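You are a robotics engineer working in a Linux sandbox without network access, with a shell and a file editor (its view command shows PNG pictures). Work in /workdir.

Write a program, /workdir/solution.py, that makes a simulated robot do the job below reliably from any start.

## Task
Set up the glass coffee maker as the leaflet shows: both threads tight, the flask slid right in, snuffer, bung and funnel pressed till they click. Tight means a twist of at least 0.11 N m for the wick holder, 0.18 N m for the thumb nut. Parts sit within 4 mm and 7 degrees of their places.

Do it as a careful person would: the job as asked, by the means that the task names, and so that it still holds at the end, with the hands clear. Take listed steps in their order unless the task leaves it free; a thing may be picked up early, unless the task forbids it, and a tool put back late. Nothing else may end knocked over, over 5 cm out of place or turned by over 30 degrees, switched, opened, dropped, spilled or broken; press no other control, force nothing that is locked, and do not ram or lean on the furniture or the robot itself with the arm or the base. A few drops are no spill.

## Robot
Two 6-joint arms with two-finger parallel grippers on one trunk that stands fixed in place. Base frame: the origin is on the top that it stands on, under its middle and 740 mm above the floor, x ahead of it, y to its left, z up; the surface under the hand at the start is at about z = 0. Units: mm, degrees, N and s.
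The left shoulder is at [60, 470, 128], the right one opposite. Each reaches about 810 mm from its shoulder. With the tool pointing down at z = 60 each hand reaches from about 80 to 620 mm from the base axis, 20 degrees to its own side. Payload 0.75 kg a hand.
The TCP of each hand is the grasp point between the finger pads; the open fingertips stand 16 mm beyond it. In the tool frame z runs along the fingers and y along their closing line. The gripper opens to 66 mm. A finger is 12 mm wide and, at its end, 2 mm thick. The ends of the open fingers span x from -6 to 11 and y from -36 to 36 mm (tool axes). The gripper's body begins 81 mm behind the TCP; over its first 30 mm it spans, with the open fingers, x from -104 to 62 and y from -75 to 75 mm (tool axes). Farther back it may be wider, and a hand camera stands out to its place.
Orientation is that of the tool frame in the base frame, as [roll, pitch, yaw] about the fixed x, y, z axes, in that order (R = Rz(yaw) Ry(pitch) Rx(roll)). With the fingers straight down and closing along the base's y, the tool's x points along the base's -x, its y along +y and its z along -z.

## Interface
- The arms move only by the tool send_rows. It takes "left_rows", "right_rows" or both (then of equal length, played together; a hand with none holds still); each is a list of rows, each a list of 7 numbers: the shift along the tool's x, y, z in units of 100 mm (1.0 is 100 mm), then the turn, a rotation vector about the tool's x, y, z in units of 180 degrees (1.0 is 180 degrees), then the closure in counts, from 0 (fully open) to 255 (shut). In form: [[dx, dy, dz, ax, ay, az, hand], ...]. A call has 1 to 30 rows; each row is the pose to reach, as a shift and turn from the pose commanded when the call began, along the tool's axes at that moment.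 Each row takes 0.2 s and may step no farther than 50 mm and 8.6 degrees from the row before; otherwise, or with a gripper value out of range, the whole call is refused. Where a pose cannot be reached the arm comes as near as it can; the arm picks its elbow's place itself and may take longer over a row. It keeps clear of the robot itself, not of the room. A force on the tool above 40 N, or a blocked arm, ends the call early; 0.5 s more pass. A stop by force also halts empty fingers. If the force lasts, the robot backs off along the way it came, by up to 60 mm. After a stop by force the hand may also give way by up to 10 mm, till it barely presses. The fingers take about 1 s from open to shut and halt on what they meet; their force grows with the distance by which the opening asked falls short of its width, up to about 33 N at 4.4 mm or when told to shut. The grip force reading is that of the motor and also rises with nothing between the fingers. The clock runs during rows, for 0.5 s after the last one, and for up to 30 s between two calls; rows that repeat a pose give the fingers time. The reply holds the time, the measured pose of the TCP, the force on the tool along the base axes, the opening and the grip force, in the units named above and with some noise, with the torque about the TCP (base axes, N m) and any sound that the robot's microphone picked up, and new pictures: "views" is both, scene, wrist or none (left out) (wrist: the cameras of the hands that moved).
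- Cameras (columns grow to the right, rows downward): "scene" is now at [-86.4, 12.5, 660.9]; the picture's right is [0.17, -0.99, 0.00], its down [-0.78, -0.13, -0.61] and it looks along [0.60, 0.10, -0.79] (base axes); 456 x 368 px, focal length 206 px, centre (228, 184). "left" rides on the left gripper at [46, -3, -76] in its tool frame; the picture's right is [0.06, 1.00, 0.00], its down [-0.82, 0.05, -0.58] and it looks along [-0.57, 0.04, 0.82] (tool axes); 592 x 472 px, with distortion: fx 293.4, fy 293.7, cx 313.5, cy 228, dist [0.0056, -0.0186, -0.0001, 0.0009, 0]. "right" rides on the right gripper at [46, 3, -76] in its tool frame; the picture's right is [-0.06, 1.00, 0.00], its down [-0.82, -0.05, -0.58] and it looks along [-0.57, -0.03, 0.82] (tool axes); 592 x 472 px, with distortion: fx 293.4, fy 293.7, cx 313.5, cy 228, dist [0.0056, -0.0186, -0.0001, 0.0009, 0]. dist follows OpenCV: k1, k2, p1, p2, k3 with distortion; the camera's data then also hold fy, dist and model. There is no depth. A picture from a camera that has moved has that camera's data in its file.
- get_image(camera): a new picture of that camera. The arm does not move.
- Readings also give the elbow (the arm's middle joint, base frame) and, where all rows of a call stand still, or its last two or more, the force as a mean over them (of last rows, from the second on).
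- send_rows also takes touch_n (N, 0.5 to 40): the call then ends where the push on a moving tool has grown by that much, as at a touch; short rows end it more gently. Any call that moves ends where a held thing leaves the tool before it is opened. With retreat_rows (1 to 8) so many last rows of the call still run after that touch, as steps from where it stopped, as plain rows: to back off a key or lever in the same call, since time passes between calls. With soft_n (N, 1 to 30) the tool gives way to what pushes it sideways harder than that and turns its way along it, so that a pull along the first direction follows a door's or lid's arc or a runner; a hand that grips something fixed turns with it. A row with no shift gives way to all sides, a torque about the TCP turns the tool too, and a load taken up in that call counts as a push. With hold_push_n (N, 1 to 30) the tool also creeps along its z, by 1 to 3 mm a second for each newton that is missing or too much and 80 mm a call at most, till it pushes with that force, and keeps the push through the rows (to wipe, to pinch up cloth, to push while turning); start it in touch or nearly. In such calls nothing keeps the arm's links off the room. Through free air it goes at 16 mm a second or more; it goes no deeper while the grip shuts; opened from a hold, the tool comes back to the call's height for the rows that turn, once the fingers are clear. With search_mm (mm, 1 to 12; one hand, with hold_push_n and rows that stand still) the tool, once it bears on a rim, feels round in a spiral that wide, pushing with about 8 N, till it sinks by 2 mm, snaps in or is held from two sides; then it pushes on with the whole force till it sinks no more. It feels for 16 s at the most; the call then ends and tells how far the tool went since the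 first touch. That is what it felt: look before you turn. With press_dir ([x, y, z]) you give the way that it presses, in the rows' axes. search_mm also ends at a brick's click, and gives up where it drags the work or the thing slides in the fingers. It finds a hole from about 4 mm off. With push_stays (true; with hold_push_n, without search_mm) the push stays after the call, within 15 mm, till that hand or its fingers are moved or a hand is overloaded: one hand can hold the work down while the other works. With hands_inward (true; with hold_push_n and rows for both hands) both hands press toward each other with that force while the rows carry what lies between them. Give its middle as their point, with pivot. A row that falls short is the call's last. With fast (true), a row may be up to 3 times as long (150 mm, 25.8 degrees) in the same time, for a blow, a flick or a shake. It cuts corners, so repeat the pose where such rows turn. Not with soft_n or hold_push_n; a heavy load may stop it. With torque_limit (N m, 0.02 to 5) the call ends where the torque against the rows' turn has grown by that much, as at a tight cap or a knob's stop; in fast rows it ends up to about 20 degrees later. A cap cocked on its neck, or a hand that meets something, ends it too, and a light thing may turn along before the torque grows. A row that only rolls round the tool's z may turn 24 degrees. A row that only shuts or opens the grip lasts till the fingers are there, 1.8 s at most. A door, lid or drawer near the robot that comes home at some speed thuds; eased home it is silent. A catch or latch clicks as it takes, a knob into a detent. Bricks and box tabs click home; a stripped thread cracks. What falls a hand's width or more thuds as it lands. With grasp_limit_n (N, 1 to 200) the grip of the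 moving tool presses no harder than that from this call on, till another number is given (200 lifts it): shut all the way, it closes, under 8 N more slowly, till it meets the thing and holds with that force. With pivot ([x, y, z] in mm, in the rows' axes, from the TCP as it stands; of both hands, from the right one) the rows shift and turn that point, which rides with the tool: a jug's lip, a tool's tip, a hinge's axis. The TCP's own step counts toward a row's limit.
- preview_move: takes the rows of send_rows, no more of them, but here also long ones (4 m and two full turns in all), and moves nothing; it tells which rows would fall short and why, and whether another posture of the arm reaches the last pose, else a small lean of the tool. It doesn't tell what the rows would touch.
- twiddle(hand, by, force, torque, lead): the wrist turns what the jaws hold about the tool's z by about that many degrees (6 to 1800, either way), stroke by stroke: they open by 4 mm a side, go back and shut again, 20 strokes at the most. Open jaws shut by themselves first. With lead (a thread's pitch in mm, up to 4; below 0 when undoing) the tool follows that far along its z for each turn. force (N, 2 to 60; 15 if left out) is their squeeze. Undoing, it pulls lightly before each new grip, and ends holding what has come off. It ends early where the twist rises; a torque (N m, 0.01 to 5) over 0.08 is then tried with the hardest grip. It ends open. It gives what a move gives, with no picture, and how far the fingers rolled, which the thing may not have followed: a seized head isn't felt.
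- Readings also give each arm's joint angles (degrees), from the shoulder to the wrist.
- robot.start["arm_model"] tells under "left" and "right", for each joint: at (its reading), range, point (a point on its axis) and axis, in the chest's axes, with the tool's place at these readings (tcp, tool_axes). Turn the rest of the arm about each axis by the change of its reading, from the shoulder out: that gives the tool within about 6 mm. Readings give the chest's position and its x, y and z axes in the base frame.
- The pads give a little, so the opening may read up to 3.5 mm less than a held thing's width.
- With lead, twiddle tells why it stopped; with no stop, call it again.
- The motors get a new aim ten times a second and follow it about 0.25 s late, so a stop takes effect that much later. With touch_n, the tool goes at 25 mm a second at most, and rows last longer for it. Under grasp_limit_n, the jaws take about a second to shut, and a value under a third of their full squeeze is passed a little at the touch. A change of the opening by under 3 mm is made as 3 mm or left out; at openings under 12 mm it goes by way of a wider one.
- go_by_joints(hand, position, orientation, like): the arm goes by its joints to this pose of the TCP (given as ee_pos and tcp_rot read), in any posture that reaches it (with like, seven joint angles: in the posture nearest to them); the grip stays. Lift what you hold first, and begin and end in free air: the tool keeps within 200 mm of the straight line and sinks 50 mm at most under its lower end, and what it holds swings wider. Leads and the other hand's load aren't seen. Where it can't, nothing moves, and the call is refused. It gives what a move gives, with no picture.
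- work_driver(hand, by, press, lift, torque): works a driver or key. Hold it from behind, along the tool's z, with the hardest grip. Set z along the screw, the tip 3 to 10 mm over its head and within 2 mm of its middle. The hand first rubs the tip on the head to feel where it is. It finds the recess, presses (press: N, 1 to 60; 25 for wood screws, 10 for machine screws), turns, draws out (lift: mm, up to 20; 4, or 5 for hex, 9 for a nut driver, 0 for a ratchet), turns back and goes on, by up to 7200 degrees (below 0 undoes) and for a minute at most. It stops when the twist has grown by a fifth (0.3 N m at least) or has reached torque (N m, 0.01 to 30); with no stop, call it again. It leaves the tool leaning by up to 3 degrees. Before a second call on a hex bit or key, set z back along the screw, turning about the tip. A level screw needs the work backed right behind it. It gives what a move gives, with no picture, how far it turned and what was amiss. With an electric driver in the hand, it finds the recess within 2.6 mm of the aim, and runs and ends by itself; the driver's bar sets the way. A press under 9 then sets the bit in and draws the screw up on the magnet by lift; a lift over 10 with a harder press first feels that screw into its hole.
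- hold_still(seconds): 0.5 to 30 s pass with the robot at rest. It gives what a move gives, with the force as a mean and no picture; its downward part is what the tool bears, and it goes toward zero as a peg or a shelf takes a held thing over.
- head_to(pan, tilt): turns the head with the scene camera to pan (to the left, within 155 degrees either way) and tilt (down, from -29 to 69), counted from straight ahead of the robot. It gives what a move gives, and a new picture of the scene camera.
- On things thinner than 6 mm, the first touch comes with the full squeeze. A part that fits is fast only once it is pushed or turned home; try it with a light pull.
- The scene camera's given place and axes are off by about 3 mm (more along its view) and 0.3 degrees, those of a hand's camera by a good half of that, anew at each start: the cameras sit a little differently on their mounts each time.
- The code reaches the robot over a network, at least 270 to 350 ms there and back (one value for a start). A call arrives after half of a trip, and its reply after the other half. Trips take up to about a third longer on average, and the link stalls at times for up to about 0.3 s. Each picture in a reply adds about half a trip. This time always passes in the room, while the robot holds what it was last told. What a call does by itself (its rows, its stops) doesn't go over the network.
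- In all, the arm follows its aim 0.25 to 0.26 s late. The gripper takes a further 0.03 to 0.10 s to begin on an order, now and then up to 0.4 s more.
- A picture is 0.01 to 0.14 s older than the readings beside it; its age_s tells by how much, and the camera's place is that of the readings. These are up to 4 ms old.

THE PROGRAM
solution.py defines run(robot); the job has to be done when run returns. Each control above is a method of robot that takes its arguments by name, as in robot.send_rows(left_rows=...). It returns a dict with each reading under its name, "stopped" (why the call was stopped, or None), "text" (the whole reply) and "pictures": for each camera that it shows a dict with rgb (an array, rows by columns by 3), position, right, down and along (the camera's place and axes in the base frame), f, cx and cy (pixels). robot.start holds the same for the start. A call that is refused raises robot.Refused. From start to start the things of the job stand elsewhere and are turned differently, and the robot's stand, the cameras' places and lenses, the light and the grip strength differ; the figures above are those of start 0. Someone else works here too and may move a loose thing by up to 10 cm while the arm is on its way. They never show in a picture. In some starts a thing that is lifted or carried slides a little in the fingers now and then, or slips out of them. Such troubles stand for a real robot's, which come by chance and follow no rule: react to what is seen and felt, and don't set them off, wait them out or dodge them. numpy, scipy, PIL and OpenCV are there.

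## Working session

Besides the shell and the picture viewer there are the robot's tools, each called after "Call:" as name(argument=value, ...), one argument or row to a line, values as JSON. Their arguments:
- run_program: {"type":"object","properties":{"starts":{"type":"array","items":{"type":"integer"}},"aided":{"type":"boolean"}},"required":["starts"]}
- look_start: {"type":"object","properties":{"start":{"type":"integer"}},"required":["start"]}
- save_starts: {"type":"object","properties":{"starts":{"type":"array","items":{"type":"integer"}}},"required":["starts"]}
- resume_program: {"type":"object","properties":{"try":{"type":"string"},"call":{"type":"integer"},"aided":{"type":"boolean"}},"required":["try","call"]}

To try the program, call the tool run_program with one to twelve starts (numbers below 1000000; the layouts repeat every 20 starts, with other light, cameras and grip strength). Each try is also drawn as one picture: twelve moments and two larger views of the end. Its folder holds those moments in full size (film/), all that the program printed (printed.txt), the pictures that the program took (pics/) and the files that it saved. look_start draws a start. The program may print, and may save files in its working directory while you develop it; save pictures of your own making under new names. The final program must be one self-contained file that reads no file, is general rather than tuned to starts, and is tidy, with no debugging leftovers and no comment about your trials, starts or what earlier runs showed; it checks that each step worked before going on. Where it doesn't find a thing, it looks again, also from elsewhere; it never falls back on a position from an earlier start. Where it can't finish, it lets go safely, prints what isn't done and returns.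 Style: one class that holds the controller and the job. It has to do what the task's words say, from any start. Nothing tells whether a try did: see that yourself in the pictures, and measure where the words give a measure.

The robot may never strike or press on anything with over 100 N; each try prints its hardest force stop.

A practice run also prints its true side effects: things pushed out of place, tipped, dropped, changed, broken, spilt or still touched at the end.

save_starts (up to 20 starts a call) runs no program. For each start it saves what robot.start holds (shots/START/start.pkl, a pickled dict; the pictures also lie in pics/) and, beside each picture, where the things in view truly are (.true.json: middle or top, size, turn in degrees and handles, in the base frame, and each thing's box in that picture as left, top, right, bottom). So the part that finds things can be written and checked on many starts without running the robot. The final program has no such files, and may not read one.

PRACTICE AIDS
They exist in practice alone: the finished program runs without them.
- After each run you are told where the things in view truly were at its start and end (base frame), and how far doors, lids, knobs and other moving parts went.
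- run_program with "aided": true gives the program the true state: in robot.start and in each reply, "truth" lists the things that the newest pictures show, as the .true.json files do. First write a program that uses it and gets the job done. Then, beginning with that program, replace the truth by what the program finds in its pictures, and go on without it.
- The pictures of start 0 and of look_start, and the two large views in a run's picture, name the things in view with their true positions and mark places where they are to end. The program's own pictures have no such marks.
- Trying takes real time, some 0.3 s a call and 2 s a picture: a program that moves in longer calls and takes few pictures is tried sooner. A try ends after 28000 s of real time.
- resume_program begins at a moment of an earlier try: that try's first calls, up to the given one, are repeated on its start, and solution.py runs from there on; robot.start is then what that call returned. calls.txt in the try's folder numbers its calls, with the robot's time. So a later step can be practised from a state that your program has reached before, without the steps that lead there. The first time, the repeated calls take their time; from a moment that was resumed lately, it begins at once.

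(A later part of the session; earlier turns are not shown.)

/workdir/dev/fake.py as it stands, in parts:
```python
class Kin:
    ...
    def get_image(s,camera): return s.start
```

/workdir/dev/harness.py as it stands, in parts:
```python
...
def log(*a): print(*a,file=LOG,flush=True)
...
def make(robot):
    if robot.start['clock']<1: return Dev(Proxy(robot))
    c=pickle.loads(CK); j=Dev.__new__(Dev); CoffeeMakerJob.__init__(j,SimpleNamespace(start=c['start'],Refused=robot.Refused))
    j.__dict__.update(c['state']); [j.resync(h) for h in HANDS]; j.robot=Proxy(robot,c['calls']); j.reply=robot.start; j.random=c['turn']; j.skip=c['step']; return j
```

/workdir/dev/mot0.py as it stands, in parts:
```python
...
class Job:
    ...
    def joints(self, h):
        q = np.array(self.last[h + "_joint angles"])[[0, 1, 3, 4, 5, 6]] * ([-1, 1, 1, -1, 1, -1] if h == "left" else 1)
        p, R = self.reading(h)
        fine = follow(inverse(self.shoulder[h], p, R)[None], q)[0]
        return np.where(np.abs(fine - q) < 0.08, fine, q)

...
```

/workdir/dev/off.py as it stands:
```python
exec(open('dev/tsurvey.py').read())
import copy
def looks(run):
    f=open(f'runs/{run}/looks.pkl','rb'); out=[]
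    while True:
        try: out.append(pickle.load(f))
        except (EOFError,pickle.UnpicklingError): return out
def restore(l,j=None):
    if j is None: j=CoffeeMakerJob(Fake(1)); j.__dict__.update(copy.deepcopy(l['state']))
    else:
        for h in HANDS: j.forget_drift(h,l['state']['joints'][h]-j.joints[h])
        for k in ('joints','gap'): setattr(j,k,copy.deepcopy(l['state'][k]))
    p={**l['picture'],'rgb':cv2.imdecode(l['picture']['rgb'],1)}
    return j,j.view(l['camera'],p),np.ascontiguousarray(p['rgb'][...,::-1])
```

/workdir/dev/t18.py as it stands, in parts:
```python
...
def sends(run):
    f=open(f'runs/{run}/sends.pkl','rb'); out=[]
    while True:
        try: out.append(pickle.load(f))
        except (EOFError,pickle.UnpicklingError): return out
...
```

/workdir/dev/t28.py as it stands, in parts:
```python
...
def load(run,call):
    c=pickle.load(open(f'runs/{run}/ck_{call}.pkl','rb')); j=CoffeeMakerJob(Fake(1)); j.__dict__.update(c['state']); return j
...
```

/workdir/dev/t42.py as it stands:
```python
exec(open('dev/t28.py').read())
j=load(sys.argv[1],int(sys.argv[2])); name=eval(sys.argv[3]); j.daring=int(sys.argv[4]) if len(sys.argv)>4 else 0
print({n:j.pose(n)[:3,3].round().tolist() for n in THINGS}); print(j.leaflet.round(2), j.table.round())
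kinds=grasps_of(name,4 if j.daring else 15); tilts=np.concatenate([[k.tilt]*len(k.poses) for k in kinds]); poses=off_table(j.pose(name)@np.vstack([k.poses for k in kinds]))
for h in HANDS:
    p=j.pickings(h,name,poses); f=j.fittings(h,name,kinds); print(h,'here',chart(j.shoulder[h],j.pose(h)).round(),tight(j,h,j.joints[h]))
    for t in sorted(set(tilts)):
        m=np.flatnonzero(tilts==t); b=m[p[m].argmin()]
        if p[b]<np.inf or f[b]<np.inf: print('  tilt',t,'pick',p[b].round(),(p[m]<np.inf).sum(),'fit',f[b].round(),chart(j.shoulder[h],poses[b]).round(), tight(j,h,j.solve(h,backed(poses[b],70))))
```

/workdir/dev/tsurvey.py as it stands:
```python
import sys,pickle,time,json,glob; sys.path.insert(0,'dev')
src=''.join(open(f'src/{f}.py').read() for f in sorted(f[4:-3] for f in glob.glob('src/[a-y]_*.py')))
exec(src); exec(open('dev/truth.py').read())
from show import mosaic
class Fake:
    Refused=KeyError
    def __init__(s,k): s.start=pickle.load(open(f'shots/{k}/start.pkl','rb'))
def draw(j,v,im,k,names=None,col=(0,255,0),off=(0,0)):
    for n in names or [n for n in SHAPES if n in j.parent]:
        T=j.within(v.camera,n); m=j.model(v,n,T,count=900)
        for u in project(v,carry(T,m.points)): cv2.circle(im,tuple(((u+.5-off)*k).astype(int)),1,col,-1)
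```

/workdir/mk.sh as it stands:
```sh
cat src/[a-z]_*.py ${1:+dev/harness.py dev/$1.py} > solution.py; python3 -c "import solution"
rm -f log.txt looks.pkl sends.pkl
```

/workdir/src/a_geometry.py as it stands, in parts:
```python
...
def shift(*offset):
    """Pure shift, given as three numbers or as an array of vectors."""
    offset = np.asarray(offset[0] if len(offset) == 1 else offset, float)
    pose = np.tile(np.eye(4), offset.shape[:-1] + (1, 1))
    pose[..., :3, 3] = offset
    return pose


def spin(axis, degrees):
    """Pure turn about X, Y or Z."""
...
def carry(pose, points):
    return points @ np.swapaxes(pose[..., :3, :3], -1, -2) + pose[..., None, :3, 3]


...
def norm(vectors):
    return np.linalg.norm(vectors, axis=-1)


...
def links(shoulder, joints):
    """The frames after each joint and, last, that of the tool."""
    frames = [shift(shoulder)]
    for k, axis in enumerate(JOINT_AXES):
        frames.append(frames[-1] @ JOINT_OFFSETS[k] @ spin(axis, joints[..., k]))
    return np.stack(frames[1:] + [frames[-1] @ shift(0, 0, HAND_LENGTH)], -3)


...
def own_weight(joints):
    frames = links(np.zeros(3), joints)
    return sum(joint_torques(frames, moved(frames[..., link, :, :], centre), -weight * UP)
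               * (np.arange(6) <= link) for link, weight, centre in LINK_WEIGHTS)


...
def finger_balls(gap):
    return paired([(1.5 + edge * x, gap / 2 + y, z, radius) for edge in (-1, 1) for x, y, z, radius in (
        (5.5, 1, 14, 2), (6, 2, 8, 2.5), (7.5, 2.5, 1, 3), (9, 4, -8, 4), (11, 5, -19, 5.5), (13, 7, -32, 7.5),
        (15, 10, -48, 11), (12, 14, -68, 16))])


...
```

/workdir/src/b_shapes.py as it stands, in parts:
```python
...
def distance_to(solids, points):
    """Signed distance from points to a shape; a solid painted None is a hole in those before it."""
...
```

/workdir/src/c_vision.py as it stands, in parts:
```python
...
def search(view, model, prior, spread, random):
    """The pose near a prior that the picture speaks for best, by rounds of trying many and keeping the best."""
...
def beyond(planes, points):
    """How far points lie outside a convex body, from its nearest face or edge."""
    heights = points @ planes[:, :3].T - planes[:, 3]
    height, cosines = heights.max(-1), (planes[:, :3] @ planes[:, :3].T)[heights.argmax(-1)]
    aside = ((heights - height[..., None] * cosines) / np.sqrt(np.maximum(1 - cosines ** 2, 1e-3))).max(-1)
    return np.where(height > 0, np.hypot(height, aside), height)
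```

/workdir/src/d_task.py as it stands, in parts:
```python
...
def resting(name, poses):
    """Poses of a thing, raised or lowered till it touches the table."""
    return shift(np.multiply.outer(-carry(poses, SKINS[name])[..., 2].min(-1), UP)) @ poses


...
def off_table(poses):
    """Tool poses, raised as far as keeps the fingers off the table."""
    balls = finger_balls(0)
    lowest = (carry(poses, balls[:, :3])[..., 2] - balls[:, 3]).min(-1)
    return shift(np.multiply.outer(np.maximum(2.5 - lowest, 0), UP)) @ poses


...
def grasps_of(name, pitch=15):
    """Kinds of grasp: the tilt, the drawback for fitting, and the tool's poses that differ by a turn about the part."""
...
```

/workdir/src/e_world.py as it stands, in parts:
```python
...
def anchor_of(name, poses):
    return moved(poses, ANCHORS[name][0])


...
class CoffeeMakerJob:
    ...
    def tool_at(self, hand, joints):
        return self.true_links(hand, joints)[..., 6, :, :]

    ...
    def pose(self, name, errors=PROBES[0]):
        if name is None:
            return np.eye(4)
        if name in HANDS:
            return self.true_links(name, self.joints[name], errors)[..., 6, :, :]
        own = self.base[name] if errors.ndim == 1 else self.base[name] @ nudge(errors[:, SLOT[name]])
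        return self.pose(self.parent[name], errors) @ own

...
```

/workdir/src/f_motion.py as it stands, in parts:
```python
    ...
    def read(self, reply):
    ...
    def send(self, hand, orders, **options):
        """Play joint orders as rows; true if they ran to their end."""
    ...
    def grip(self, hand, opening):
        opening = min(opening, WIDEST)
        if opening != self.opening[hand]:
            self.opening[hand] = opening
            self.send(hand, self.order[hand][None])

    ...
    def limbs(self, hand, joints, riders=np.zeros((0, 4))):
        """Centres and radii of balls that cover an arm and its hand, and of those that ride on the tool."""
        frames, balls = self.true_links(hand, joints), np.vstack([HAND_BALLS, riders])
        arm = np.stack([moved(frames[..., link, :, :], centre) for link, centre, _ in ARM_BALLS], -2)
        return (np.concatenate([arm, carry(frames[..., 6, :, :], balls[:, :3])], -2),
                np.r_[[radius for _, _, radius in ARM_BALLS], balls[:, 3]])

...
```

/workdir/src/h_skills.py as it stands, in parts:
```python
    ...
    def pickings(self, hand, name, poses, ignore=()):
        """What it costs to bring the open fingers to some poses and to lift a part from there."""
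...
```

View /workdir/pics/a.png

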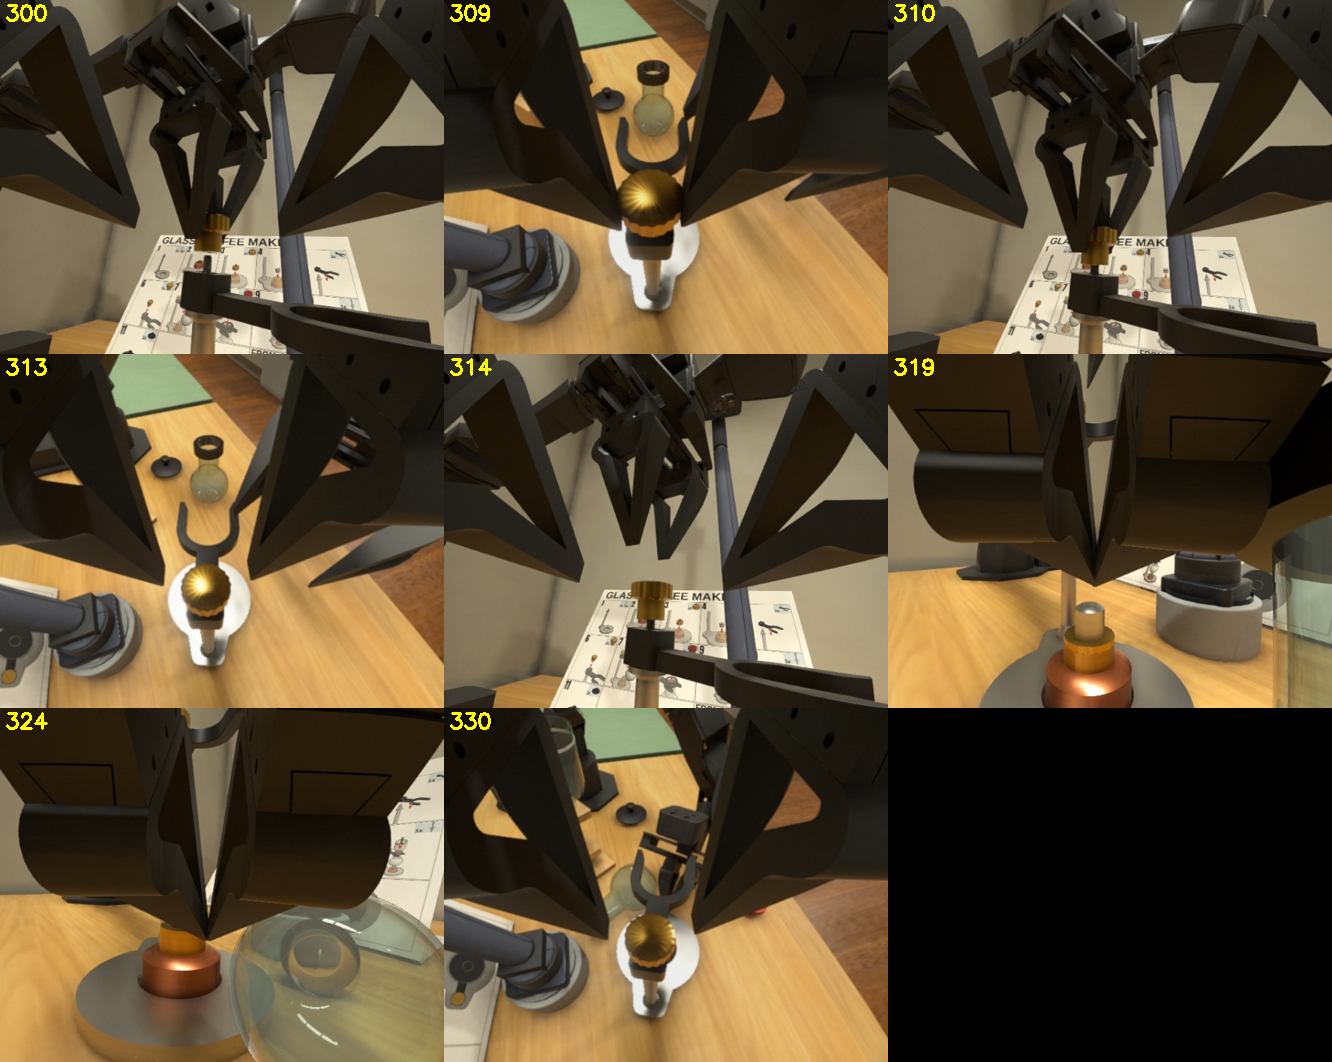

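```bash
cd /workdir; cat dev/t28.py; cat > dev/t61.py <<'E'
exec(open('dev/t28.py').read())
j=load('056_start111',316)
f=open('runs/056_start111/sends.pkl','rb')
while True:
    s=pickle.load(f)
    if s['call']==318: break
q=s['orders']+SAG*own_weight(s['orders'])
c,r=j.limbs('left',q,finger_balls(0))
for at in ([237,208],[205,125]):
    print(at,(distance_to(SHAPES[FLASK],c-[*at,0])-r).min(1).round())
print(j.tool_at('left',q)[:,:3,3].round().astype(int).tolist())
E
python3 dev/t61.py; python3 dev/t42.py 056_start111 477 FLASK 3; W=200 ./lg 056_start118 318 346 "lost|misfit|stand|brack|flask|wick|snuf|burner|funnel|filter|lid|bung" | grep -v inch
```

```text
exec(open('dev/off.py').read())
def load(run,call):
    c=pickle.load(open(f'runs/{run}/ck_{call}.pkl','rb')); j=CoffeeMakerJob(Fake(1)); j.__dict__.update(c['state']); return j
def tight(j,h,q,**kw):
    r=j.clearance(h,np.atleast_2d(q),**kw); return f"cl {r.min():.1f} ball {np.unravel_index(r.argmin(),r.shape)[1]} jr {joint_room(q).min():.1f}"
[237, 208] [277. 279. 280. 277. 257. 237. 217. 194. 174. 154. 135. 117. 100.  86.  74.  63.  53.  40.  24.  20.  20.  24.  28.  30.  32.  32.  32.  32.  30.]
[205, 125] [334. 335. 336. 337. 316. 295. 273. 249. 227. 205. 182. 160. 137. 116.  95.  75.  57.  39.  23.  13.  -2. -16. -18. -13. -12. -12. -12. -12. -13.]
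[[381, 404, 401], [382, 387, 386], [383, 370, 371], [382, 353, 356], [380, 335, 341], [377, 318, 326], [374, 300, 311], [371, 281, 290], [366, 263, 275], [359, 246, 260], [351, 229, 245], [342, 211, 230], [332, 195, 215], [322, 179, 201], [310, 164, 187], [299, 149, 173], [286, 135, 159], [272, 121, 145], [256, 107, 130], [244, 90, 120], [226, 77, 105], [209, 65, 89], [195, 56, 78], [185, 51, 70], [180, 48, 67], [180, 48, 67], [180, 48, 67], [180, 48, 67], [182, 51, 69]]
{'stand': [157.0, 0.0, 0.0], 'burner': [157.0, 0.0, 6.0], 'wick holder': [157.0, 1.0, 33.0], 'snuffer': [157.0, 1.0, 48.0], 'bracket': [129.0, -68.0, 177.0], 'thumb nut': [130.0, -67.0, 196.0], 'flask': [160.0, 120.0, 46.0], 'bung': [332.0, 35.0, 0.0], 'funnel': [63.0, 203.0, 18.0], 'filter rod': [19.0, 270.0, 15.0], 'lid': [175.0, 333.0, 0.0], 'funnel holder': [44.0, 227.0, -0.0]}
[[  0.45   0.89   0.    72.61]
 [  0.37   0.93   0.    84.28]
 [  0.35   0.94   0.    90.17]
 [  0.     1.     0.   195.  ]
 [ -0.89   0.45   0.   361.06]
 [ -1.     0.09   0.   330.22]
 [ -1.     0.     0.   355.  ]
 [  0.    -1.     0.   490.  ]
 [  0.55  -0.83   0.   237.43]
 [  0.61  -0.8    0.   205.07]
 [  0.62  -0.78   0.   195.85]
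 [  0.71  -0.71   0.   162.03]
 [  0.99  -0.14  -0.   -48.69]
 [  1.    -0.1   -0.   -61.15]
 [  1.    -0.07  -0.   -64.67]
 [  1.     0.    -0.   -60.  ]
 [  0.     0.     1.   280.  ]] [[  0.   1.   0. 625.]
 [ -1.   0.   0. 400.]
 [  0.  -1.   0. 620.]
 [  1.  -0.   0. 430.]]
left here [-74. 352.  48. -61.  -0.   5.] cl 25.3 ball 67 jr 46.3
  tilt -45 pick inf 0 fit 37.0 [ -91.  418.  -49.  -57.    0. -144.] cl -114.7 ball 25 jr -28.1
  tilt -30 pick inf 0 fit 29.0 [ -91.  419.  -59.  -57.    0. -129.] cl -94.5 ball 31 jr -24.8
  tilt -20 pick inf 0 fit 24.0 [ -91.  419.  -68.  -57.    0. -119.] cl -94.7 ball 25 jr -22.8
  tilt -10 pick inf 0 fit 21.0 [ -91.  419.  -78.  -57.    0. -109.] cl -107.8 ball 25 jr -20.8
  tilt 0 pick inf 0 fit 19.0 [-91. 419. -89. -57.   0. -99.] cl -115.1 ball 25 jr -18.1
  tilt 10 pick inf 0 fit 18.0 [ -91.  419. -101.  -57.    0.  -89.] cl -118.0 ball 25 jr -14.3
  tilt 20 pick inf 0 fit 19.0 [-91. 419. -99. -56.   0. -79.] cl -114.7 ball 25 jr -9.3
  tilt 30 pick inf 0 fit 21.0 [-91. 419. -98. -56.   0. -69.] cl -105.4 ball 25 jr -2.9
  tilt 40 pick inf 0 fit 25.0 [-91. 419. -97. -57.   0. -59.] cl -90.3 ball 25 jr 4.3
  tilt 45 pick inf 0 fit 27.0 [-91. 419. -96. -57.   0. -54.] cl -80.8 ball 25 jr 8.3
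  tilt 50 pick inf 0 fit 30.0 [-91. 418. -96. -57.   0. -49.] cl -69.9 ball 25 jr 12.3
  tilt 55 pick inf 0 fit 33.0 [-91. 418. -95. -57.   0. -44.] cl -62.1 ball 31 jr 16.5
  tilt 60 pick inf 0 fit 38.0 [-91. 418. -95. -57.   0. -39.] cl -57.9 ball 31 jr 20.7
right here [ 10. 331. 281.  -0.   0.  20.] cl 128.3 ball 19 jr 17.9
  tilt -45 pick inf 0 fit 38.0 [  91.  522.  -49.  121.    0. -144.] cl -114.7 ball 25 jr -4.8
  tilt -30 pick inf 0 fit 30.0 [  91.  521.  -59.  121.    0. -129.] cl -94.5 ball 31 jr 2.6
  tilt -20 pick inf 0 fit 26.0 [  91.  521.  -68.  121.    0. -119.] cl -94.7 ball 25 jr 7.1
  tilt -10 pick inf 0 fit 30.0 [  91.  521.  -78.  121.    0. -109.] cl -107.8 ball 25 jr 11.6
  tilt 10 pick inf 0 fit 27.0 [  91.  521. -101.  121.    0.  -89.] cl -118.0 ball 25 jr 20.4
  tilt 20 pick inf 0 fit 22.0 [ 91. 521. -99. 121.   0. -79.] cl -114.7 ball 25 jr 23.3
  tilt 30 pick inf 0 fit 25.0 [ 91. 521. -98. 121.   0. -69.] cl -105.4 ball 25 jr 24.8
  tilt 40 pick inf 0 fit 32.0 [ 91. 521. -97. 121.   0. -59.] cl -90.3 ball 25 jr 27.1
  tilt 45 pick inf 0 fit 34.0 [ 91. 521. -96. 121.   0. -54.] cl -80.8 ball 25 jr 28.6
  tilt 50 pick inf 0 fit 37.0 [ 91. 522. -96. 121.   0. -49.] cl -69.9 ball 25 jr 30.2
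  tilt 55 pick inf 0 fit 39.0 [ 91. 522. -95. 121.   0. -44.] cl -62.1 ball 31 jr 32.0
  tilt 60 pick inf 0 fit 43.0 [ 91. 523. -95. 121.   0. -39.] cl -57.9 ball 31 jr 34.0
319 t653 fetch/pick/shut_on/grip r n1 p[ 230.3 -412.4 21.9] F[1.8 1.3 1. ] T[0. 0.05 0.02] g26.6
320 t656 fetch/pick/glide r n9 p[ 229.1 -411.6 60.9] F[-0.2 -0.3 -1.1] T[-0.05 0.02 -0.05] g26.6
321 LOOK 68 right fetch/pick/check_load
 thumb nut ok n122 fit0.69 ev25 chi0 d110 mv[ 0.6 -0.2 -1. 0.2 0.6 -0. ] err[ 3.6 -2.1 -1.2] tilt 0.5/0
322 t660 install/fetch r n23 p[ 267.2 -286.5 142.3] F[1.7 1. 1.4] T[0. 0.06 0.03] g0.0 
 ~ stopped in row 8 (right hand): the held thing left the tool; the commanded pose is now the measured one
!!! the thumb nut slipped out of the fingers ['step', 'install', 'fetch', 'go_to_best', 'go_to_best', 'follow', 'drive', 'send', 'send', 'mind_load']
=== install thumb nut call 322 t660 wall 641 cpu 85
323 t664 seek/haunts/park r n19 p[ 339.9 -301.9 406. ] F[ 0.7 0.2 -0.6] T[ 0.04 -0.01 0. ] g0.0
 went right chart[ 30. 330. 280. 0. 0. 20.] cost 2 cpu 0.0
324 LOOK 69 scene install/seek/haunts
325 t671 install/seek/overlook/grip r n1 p[ 339. -301.1 406.3] F[-0.8 0.7 -0.2] T[-0.06 0.05 -0.05] g66.1
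326 t675 seek/overlook/peer r n16 p[ 201.2 -285.7 199.4] F[-0.8 0.8 0.7] T[-0.01 -0.02 -0.06] g66.1
 went right chart[ 50. 238. 71. -50. 0. 5.] cost 3 cpu 0.0
327 LOOK 70 right seek/overlook/peer
 thumb nut ok n125 fit0.79 ev34 chi1 d291 mv[-0.3 0. 1.1 -0.3 -1.1 -0. ] err[ 2.8 -0.9 -0.5] tilt 180.0/180
328 t682 seek/overlook/peer r n12 p[ 272.6 -260.6 70.7] F[ 0.4 0.8 -0.9] T[ 0. 0.03 -0.02] g66.1
 went right chart[ 44. 306. -53. -59. 0. 15.] cost 6 cpu 0.0
329 LOOK 71 right seek/overlook/peer
 thumb nut ok n235 fit0.72 ev37 chi1 d144 mv[-0. 0.1 1.2 0.6 -0.6 0.1] err[ 3.4 -1.7 -0.5] tilt 180.0/180
330 t686 fetch/pick/go_over/grip r n1 p[ 273. -260.2 70.9] F[1.1 1.3 0. ] T[-0.04 0.06 0.01] g51.0
331 t690 fetch/pick/go_over r n16 p[ 320.1 -262.5 88.3] F[-3.5 -1.5 -0.8] T[-0.04 -0.04 -0.02] g51.0
 went right chart[ 38. 334. -44. -46. -0. -30.] cost 447 cpu 0.0
332 LOOK 72 right fetch/pick/confirm
 thumb nut ok n239 fit0.57 ev35 chi1 d150 mv[ 0.3 -0.3 -1.6 -0.9 -0.4 0. ] err[ 3.1 -1.8 -0.5] tilt 180.0/180
333 t694 fetch/pick/glide r n10 p[ 310.5 -260.8 42.3] F[-0.1 -0.1 0.2] T[ 0.05 -0.07 -0.05] g51.0
334 LOOK 73 right fetch/pick/confirm
 thumb nut ok n244 fit0.52 ev40 chi1 d105 mv[-0.2 -0.1 0.4 -0.8 1.1 0. ] err[ 3.2 -1.8 -0.5] tilt 180.0/180
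343 t706 fetch/pick/shut_on/grip r n1 p[ 304.6 -261. 22.1] F[ 1.4 1. -0.4] T[0. 0.05 0.01] g26.6
344 t709 fetch/pick/glide r n9 p[ 305.7 -261. 63.2] F[-0.3 -0.2 -2.9] T[ 0.08 -0.06 0.01] g0.0 
 ~ stopped in row 9 (right hand): the held thing left the tool; the commanded pose is now the measured one
!!! the thumb nut slipped out of the fingers ['step', 'install', 'fetch', 'pick', 'glide', 'drive', 'send', 'send', 'mind_load']
=== install thumb nut call 344 t709 wall 684 cpu 95
345 t714 seek/haunts/park r n20 p[ 382.2 -406.4 405.1] F[ 0.7 0.9 -0.8] T[ 0.03 -0.04 -0.03] g0.0
 went right chart[ 10. 330. 280. 0. 0. 20.] cost 0 cpu 0.0
346 LOOK 74 scene install/seek/haunts
```

```bash
cd /workdir; cat rs; cat > dev/m5.py <<'E'

def run(robot):
    j=make(robot)
    f=open('/workdir/runs/056_start111/sends.pkl','rb')
    while True:
        s=pickle.load(f)
        if s['call']==318: break
    j.grip('left',0)
    for k in range(0,25,2):
        j.send('left',s['orders'][k:k+2]); r=robot.get_image(camera='scene')
        t=[t for t in r['truth'] if t['name']=='coffee flask']
        c,rad=j.limbs('left',j.joints['left'],finger_balls(0)); d=distance_to(SHAPES[FLASK],c-[237,208,0])-rad
        print(k,j.pose('left')[:3,3].round(),round(d.min()),d.argmin(),[(x['centre'],x['tilt']) for x in t],j.reply['left_force'])
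E
./rs 056_start111 316 m5
```

```text
#!/bin/sh
# rs RUN CALL : build solution.py with that checkpoint inside
sh mk.sh ${3:-m1}; python3 - $1 $2 <<'P'
import sys,pickle,base64,zlib
c=pickle.load(open(f'runs/{sys.argv[1]}/ck_{sys.argv[2]}.pkl','rb')); s=pickle.load(open('shots/1/start.pkl','rb'))
for p in s['pictures'].values(): p['rgb']=None
c['start']=s
open('solution.py','a').write(f"\nimport zlib,base64\nCK=zlib.decompress(base64.b64decode({base64.b64encode(zlib.compress(pickle.dumps(c)))!r}))\n")
P
rm -f log.txt looks.pkl sends.pkl
```

Call:
resume_program(
  try="056_start111",
  call=316,
  aided=true,
)

```text
start 111: the program ran to its end; ended at 692 s after 27 calls; force stops 0; side effects: none; picture: runs/057_start111/film.png
truly, at the start (base frame, mm): coffee maker stand middle [150.0, -14.0, 104.0], turned 68.0 degrees; spirit burner middle [344.0, -192.0, 18.0], turned 89.0 degrees; flask bracket middle [228.0, -227.0, 10.0], turned 90.0 degrees; coffee flask middle [237.0, 208.0, 63.0], turned 114.0 degrees; filter rod middle [21.0, 271.0, 75.0], turned 122.0 degrees; funnel lid middle [177.0, 331.0, 17.0], turned 96.0 degrees; wick holder middle [347.0, -103.0, 14.0], turned 100.0 degrees; snuffer cap middle [366.0, -291.0, 9.0], turned 75.0 degrees; thumb nut middle [363.0, -340.0, 12.0], turned 57.0 degrees; rubber bung middle [331.0, 33.0, 12.0], turned 104.0 degrees; glass funnel middle [64.0, 203.0, 127.0], turned 122.0 degrees
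truly, at the end (base frame, mm): coffee maker stand middle [149.0, -14.0, 104.0], turned 68.0 degrees; spirit burner middle [155.0, 0.0, 24.0], turned -12.0 degrees; flask bracket middle [145.0, -24.0, 185.0], turned 68.0 degrees; coffee flask middle [172.0, 174.0, 36.0], turned 120.0 degrees; filter rod middle [21.0, 271.0, 75.0], turned 122.0 degrees; funnel lid middle [177.0, 331.0, 17.0], turned 96.0 degrees; wick holder middle [155.0, 0.0, 46.0], turned 180.0 degrees; thumb nut middle [128.0, -67.0, 213.0], turned 55.0 degrees; rubber bung middle [331.0, 33.0, 12.0], turned 104.0 degrees; glass funnel middle [64.0, 203.0, 127.0], turned 122.0 degrees; funnel holder middle [45.0, 227.0, 65.0], turned 122.0 degrees; leaflet middle [-181.0, -98.0, 133.0], turned 84.0 degrees
0 [384. 388. 387.] 279 0 [([237.0, 208.0, 63.0], 0)] [3.8, -0.6, 4.1]
2 [384. 353. 356.] 279 68 [([237.0, 208.0, 63.0], 0)] [4.3, -0.9, 3.1]
4 [381. 317. 327.] 240 68 [([237.0, 208.0, 63.0], 0)] [2.7, -1.5, 3.3]
6 [372. 280. 298.] 200 68 [([237.0, 208.0, 63.0], 0)] [0.5, -0.8, 1.4]
8 [360. 246. 268.] 161 68 [([237.0, 208.0, 63.0], 0)] [0.3, -0.2, 2.0]
10 [344. 211. 237.] 124 68 [([237.0, 208.0, 63.0], 0)] [0.3, -0.3, 1.4]
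12 [324. 179. 209.] 93 68 [([237.0, 208.0, 63.0], 0)] [0.8, 0.1, 2.5]
14 [300. 148. 180.] 69 71 [([220.0, 129.0, 64.0], 1)] [-0.8, -0.7, 1.7]
16 [274. 120. 153.] 48 19 [([221.0, 130.0, 63.0], 0)] [0.8, 0.0, 1.2]
18 [245.  91. 127.] 22 19 [([221.0, 130.0, 63.0], 0)] [-2.5, 3.3, 2.5]
20 [212.  52. 126.] 45 19 [([206.0, 114.0, 66.0], 20)] [-0.2, -1.7, 24.1]
22 [176.  31. 119.] 61 23 [([190.0, 104.0, 62.0], 37)] [-6.5, -5.3, 32.8]
24 [179.  45.  75.] 35 23 [([182.0, 161.0, 36.0], 99)] [1.3, -0.9, 0.6]
```

```bash
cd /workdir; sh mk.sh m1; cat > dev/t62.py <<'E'
exec(open('dev/t28.py').read())
import glob,re
rng=np.random.default_rng(0); tot=np.zeros(4)
NECKS=[shift(0,0,-30)]
for run in sys.argv[1:]:
    call=int(re.search(r'=== install flask call (\d+)',open(f'runs/{run}/log.txt').read())[1])
    j=load(run,call); j.daring=3; home=j.pose(FLASK)[:3,3]; st=j.pose(STAND)[:3,3]; name=FLASK; res=[]
    kinds=grasps_of(name,4); tilts=np.concatenate([[k.tilt]*len(k.poses) for k in kinds]); G=np.vstack([k.poses for k in kinds])
    while len(res)<16:
        c=home+(st-home)*rng.uniform(0,.8)+np.r_[rng.normal(size=2)*80,0]; c[2]=0
        p=resting(name,spin(Z,rng.uniform(0,360))@spin(Y,99)); p=shift(c-anchor_of(name,p)*[1,1,0])@p
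        pts=carry(p,HULLS[name])
        if min(distance_to(SHAPES[n],carry(inv(j.pose(n)),pts)).min() for n in THINGS if n!=name)<0 or distance_to(TRUNK,pts).min()<0 or beyond(j.leaflet,pts).min()<0 or beyond(j.table,pts).max()>0 or min(norm(pts[:,:2]-j.shoulder[h][:2]).min() for h in HANDS)<116: continue
        j.base[name]=p
        a=np.min([j.pickings(h,name,off_table(p@G)) for h in HANDS],0)
        b=np.min([j.pickings(h,name,off_table(p@shift(0,0,-30)@G)) for h in HANDS],0)
        res.append([(a[np.abs(tilts)<=60]<np.inf).any(),(a<np.inf).any(),(b<np.inf).any() or (a<np.inf).any(),1])
    print(run,np.sum(res,0),flush=True); tot+=np.sum(res,0)
print(tot)
E
time python3 dev/t62.py 056_start100 056_start102 056_start111 056_start113 056_start115 056_start117 056_start119
```

```text
056_start100 [ 4  5  7 16]
056_start102 [12 16 16 16]
056_start111 [12 15 16 16]
056_start113 [ 7 15 16 16]
056_start115 [11 15 15 16]
056_start117 [ 1 16 16 16]
056_start119 [13 16 16 16]
[ 60.  98. 102. 112.]
real	0m14.415s
user	0m14.308s
sys	0m0.275s
```

```bash
cd /workdir; grep -h "slipped out\|slid in the" runs/0{44,45,49,50,51,52,55,56}*/log.txt | sed -E "s/\[.*(pick|fetch|line_up|insert|set_down)'.*/ \1/" | sort | uniq -c; cat > dev/t63.py <<'E'
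exec(open('dev/off.py').read())
import glob
rows=[]
for fn in sorted(glob.glob('runs/05[56]*/sends.pkl')):
    f=open(fn,'rb')
    while True:
        try: s=pickle.load(f)
        except Exception: break
        if s['by'][-1]=='drive' and not s['stopped']:
            o=s['orders'][-1]; q=o+SAG*own_weight(o); d=(links(np.zeros(3),q)[6]-links(np.zeros(3),s['q1'])[6])[:3,3]
            rows.append((norm(d),fn[5:17],s['call'],s['by'][-3:-1],s['held'],np.round(s['F'])))
rows.sort(key=lambda r:-r[0]); print(len(rows),np.percentile([r[0] for r in rows],[50,90,99,99.9]).round(1))
for r in rows[:14]: print(round(r[0],1),*r[1:])
E
python3 dev/t63.py
```

```text
      1 !!! the bracket slipped out of the fingers  pick
      1 !!! the bracket slipped out of the fingers  set_down
      3 !!! the burner slipped out of the fingers  fetch
      4 !!! the flask slipped out of the fingers  fetch
      1 !!! the funnel slipped out of the fingers  pick
      1 !!! the thumb nut slipped out of the fingers  fetch
      1 !!! the thumb nut slipped out of the fingers  pick
      1 !!! the thumb nut slipped out of the fingers ['step', 'install', 'go_to_best', 'go_to_best', 'follow', 'drive', 'send', 'send', 'mind_load']
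      1 !!! the wick holder slipped out of the fingers ['step', 'install', 'go_to_best', 'go_to_best', 'follow', 'drive', 'send', 'send', 'mind_load']
3437 [ 1.8  3.3  5.1 17. ]
151.8 056_start119 58 ['go_to_best', 'follow'] burner [-2. -3. -2.]
72.1 056_start119 1749 ['go_to_best', 'follow'] None [ 4. -6. -5.]
36.6 056_start111 318 ['go_to_best', 'follow'] None [-2. -2. 26.]
18.2 055_start111 232 ['go_to_best', 'follow'] snuffer [-1.  0. -0.]
15.5 055_start111 216 ['line_up', 'glide'] snuffer [5. 2. 2.]
11.5 055_start111 259 ['pick', 'glide'] snuffer [ 2. -0. -0.]
7.2 056_start118 224 ['go_to_best', 'follow'] None [ 2. -2.  0.]
7.0 055_start106 266 ['go_to_best', 'follow'] None [-2.  4. -1.]
6.8 056_start104 255 ['go_to_best', 'follow'] snuffer [-7. -6. -1.]
6.7 055_start105 368 ['go_to_best', 'follow'] None [-1.  3. -2.]
6.1 056_start104 752 ['go_to_best', 'follow'] funnel [ 3. -5.  4.]
5.9 055_start110 62 ['pick', 'glide'] wick holder [0. 2. 0.]
5.9 055_start110 437 ['go_to_best', 'follow'] None [ 0. -0.  2.]
5.8 056_start104 52 ['lower', 'glide'] burner [-3. -3. -2.]
```

```bash
cd /workdir; W=260 ./lg 056_start119 1747 1751 "lost|misfit|stand|brack|flask|wick|snuf|burner|funnel|filter|lid|bung|thumb";  W=260 ./lg 056_start119 33 37 "lost|misfit|stand|brack|flask|wick|snuf|funnel|filter|lid|bung|thumb"; W=260 ./lg 056_start119 55 59 "lost|misfit|stand|brack|flask|wick|snuf|funnel|filter|lid|bung|thumb"; W=260 ./lg 056_start117 712 716 "lost|misfit|stand|brack|flask|wick|snuf|funnel|filter|bung|thumb"; grep -l "funnel slipped" runs/*/log.txt
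```

```text
1747 t7190 seek/overlook/peer r n19 p[-101.2 -95.3 470.8] F[-0.2 -0.1 -0.6] T[-0.09 -0.07 -0.05] g66.0
 went right chart[ 113. 418. 337. -158. 0. -45.] cost 24 cpu 3.8
1748 LOOK 507 right seek/overlook/peer
1749 t7195 seek/overlook/peer r n17 p[-227.8 -42.6 361.1] F[ 4.2 -6.3 -5. ] T[-0.02 0.08 -0.01] g66.0 
 ~ right hand out of reach, approached as far as the arm can: row 9 (row 9: the arm would meet the robot's body; short by 12.0 mm and 2.0 degrees)
1750 t7201 seek/overlook/peer r n24 p[ -20.4 -230.5 256.2] F[ 0.8 0.6 -0.4] T[0. 0.04 0. ] g66.0
 went right chart[ 109. 256. 126. -154. 0. 15.] cost 7 cpu 0.2
1751 LOOK 508 right seek/overlook/peer
33 t111 fetch/pick/feed/inch r n2 p[ 260.5 -198. 28.4] F[0.5 0.8 1.9] T[-0.05 0.03 0.02] g66.0
34 t113 fetch/pick/shut_on/grip r n1 p[ 260.5 -198.5 28.6] F[0.6 1.1 5.5] T[-0.12 -0.04 0.02] g50.7
35 t115 fetch/pick/glide r n10 p[ 261.5 -198.4 63. ] F[ 0. -0.6 -3.2] T[ 0.06 -0.04 0.01] g13.9 
 ~ stopped in row 6 (right hand): the held thing left the tool; the commanded pose is now the measured one
!!! the right arm was stopped: stopped in row 6 (right hand): the held thing left the tool; the commanded pose is now the measured one ['step', 'install', 'fetch', 'pick', 'glide', 'drive']
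=== install burner call 35 t115 wall 195 cpu 38
36 t122 install/fetch r n30 p[156.2 -39.4 65.5] F[-0.8 -5.4 0.4] T[ 0.04 0.02 -0.02] g0.0
!!! the burner slipped out of the fingers ['step', 'install', 'fetch', 'go_to_best', 'go_to_best', 'follow', 'drive', 'send', 'send', 'mind_load']
=== install burner call 36 t122 wall 198 cpu 38
37 t129 seek/haunts/park r n30 p[ 378. -413.6 408.5] F[-1.8 0.8 -2.7] T[-0.03 -0.07 0.07] g0.0
55 t181 fetch/pick/feed/inch r n2 p[ 256.2 -201.7 27.5] F[0.2 0.9 2.6] T[-0.03 0.01 -0.02] g66.0
56 t183 fetch/pick/shut_on/grip r n1 p[ 255.7 -202.6 26.4] F[0.3 0.9 3.3] T[-0.03 0.01 0. ] g50.3
57 t185 fetch/pick/glide r n9 p[ 256. -201.5 66.3] F[-0.4 -0.3 -3.3] T[ 0. -0.01 -0.05] g5.4 
 ~ stopped in row 6 (right hand): the held thing left the tool; the commanded pose is now the measured one
!!! the right arm was stopped: stopped in row 6 (right hand): the held thing left the tool; the commanded pose is now the measured one ['step', 'install', 'fetch', 'pick', 'glide', 'drive']
=== install burner call 57 t185 wall 281 cpu 54
58 t192 install/fetch r n30 p[ 260.2 -139.3 117.3] F[-2.5 -2.8 -1.6] T[ 0.04 0. -0.01] g0.0
!!! the burner slipped out of the fingers ['step', 'install', 'fetch', 'go_to_best', 'go_to_best', 'follow', 'drive', 'send', 'send', 'mind_load']
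=== install burner call 58 t192 wall 285 cpu 55
59 t197 seek/haunts/park r n19 p[ 341. -306.9 405. ] F[ 0.3 0.1 -0.1] T[0.04 0.02 0.05] g0.0
 went right chart[ 30. 330. 280. 0. 0. 20.] cost 2 cpu 0.0
712 LOOK 136 right fetch/pick/confirm
 lid ok n245 fit0.85 ev41 chi0 d133 mv[-0.1 -0.1 0.3 0. -0.1 -0. ] err[ 6.2 -1.3 0.1] tilt 0.1/0
713 t1494 fetch/pick/feed/inch r n2 p[ 14.1 -330.3 59.2] F[0.1 1.1 2.8] T[-0.08 -0.05 0.02] g44.5
714 t1494 fetch/pick/feed/inch r n2 p[ 14.2 -330.4 59.1] F[-0.3 0.6 1.5] T[-0.06 0. 0. ] g44.5 
 ~ right hand out of reach, approached as far as the arm can: row 1 (row 1: the arm would meet the robot's body; short by 3.0 mm and 0.0 degrees)
!!! the right arm was stopped: out of reach ['step', 'install', 'fetch', 'pick', 'feed', 'inch']
=== install lid call 714 t1494 wall 1485 cpu 193
715 t1502 fetch/pick/go_over r n30 p[ 3.4 -319.5 110.2] F[ 1.8 -2.7 -1.2] T[ 0.05 0.02 -0.08] g44.5
716 t1505 fetch/pick/go_over r n10 p[ 5.4 -321.2 104.8] F[ 0.1 1.2 -0.2] T[0.05 0.08 0. ] g44.5
 went right chart[111. 171. -26. 33. -0. -30.] cost 23 cpu 0.2
runs/050_start3/log.txt
runs/054_start20/log.txt
runs/054_start27/log.txt
runs/054_start29/log.txt
runs/054_start37/log.txt
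```

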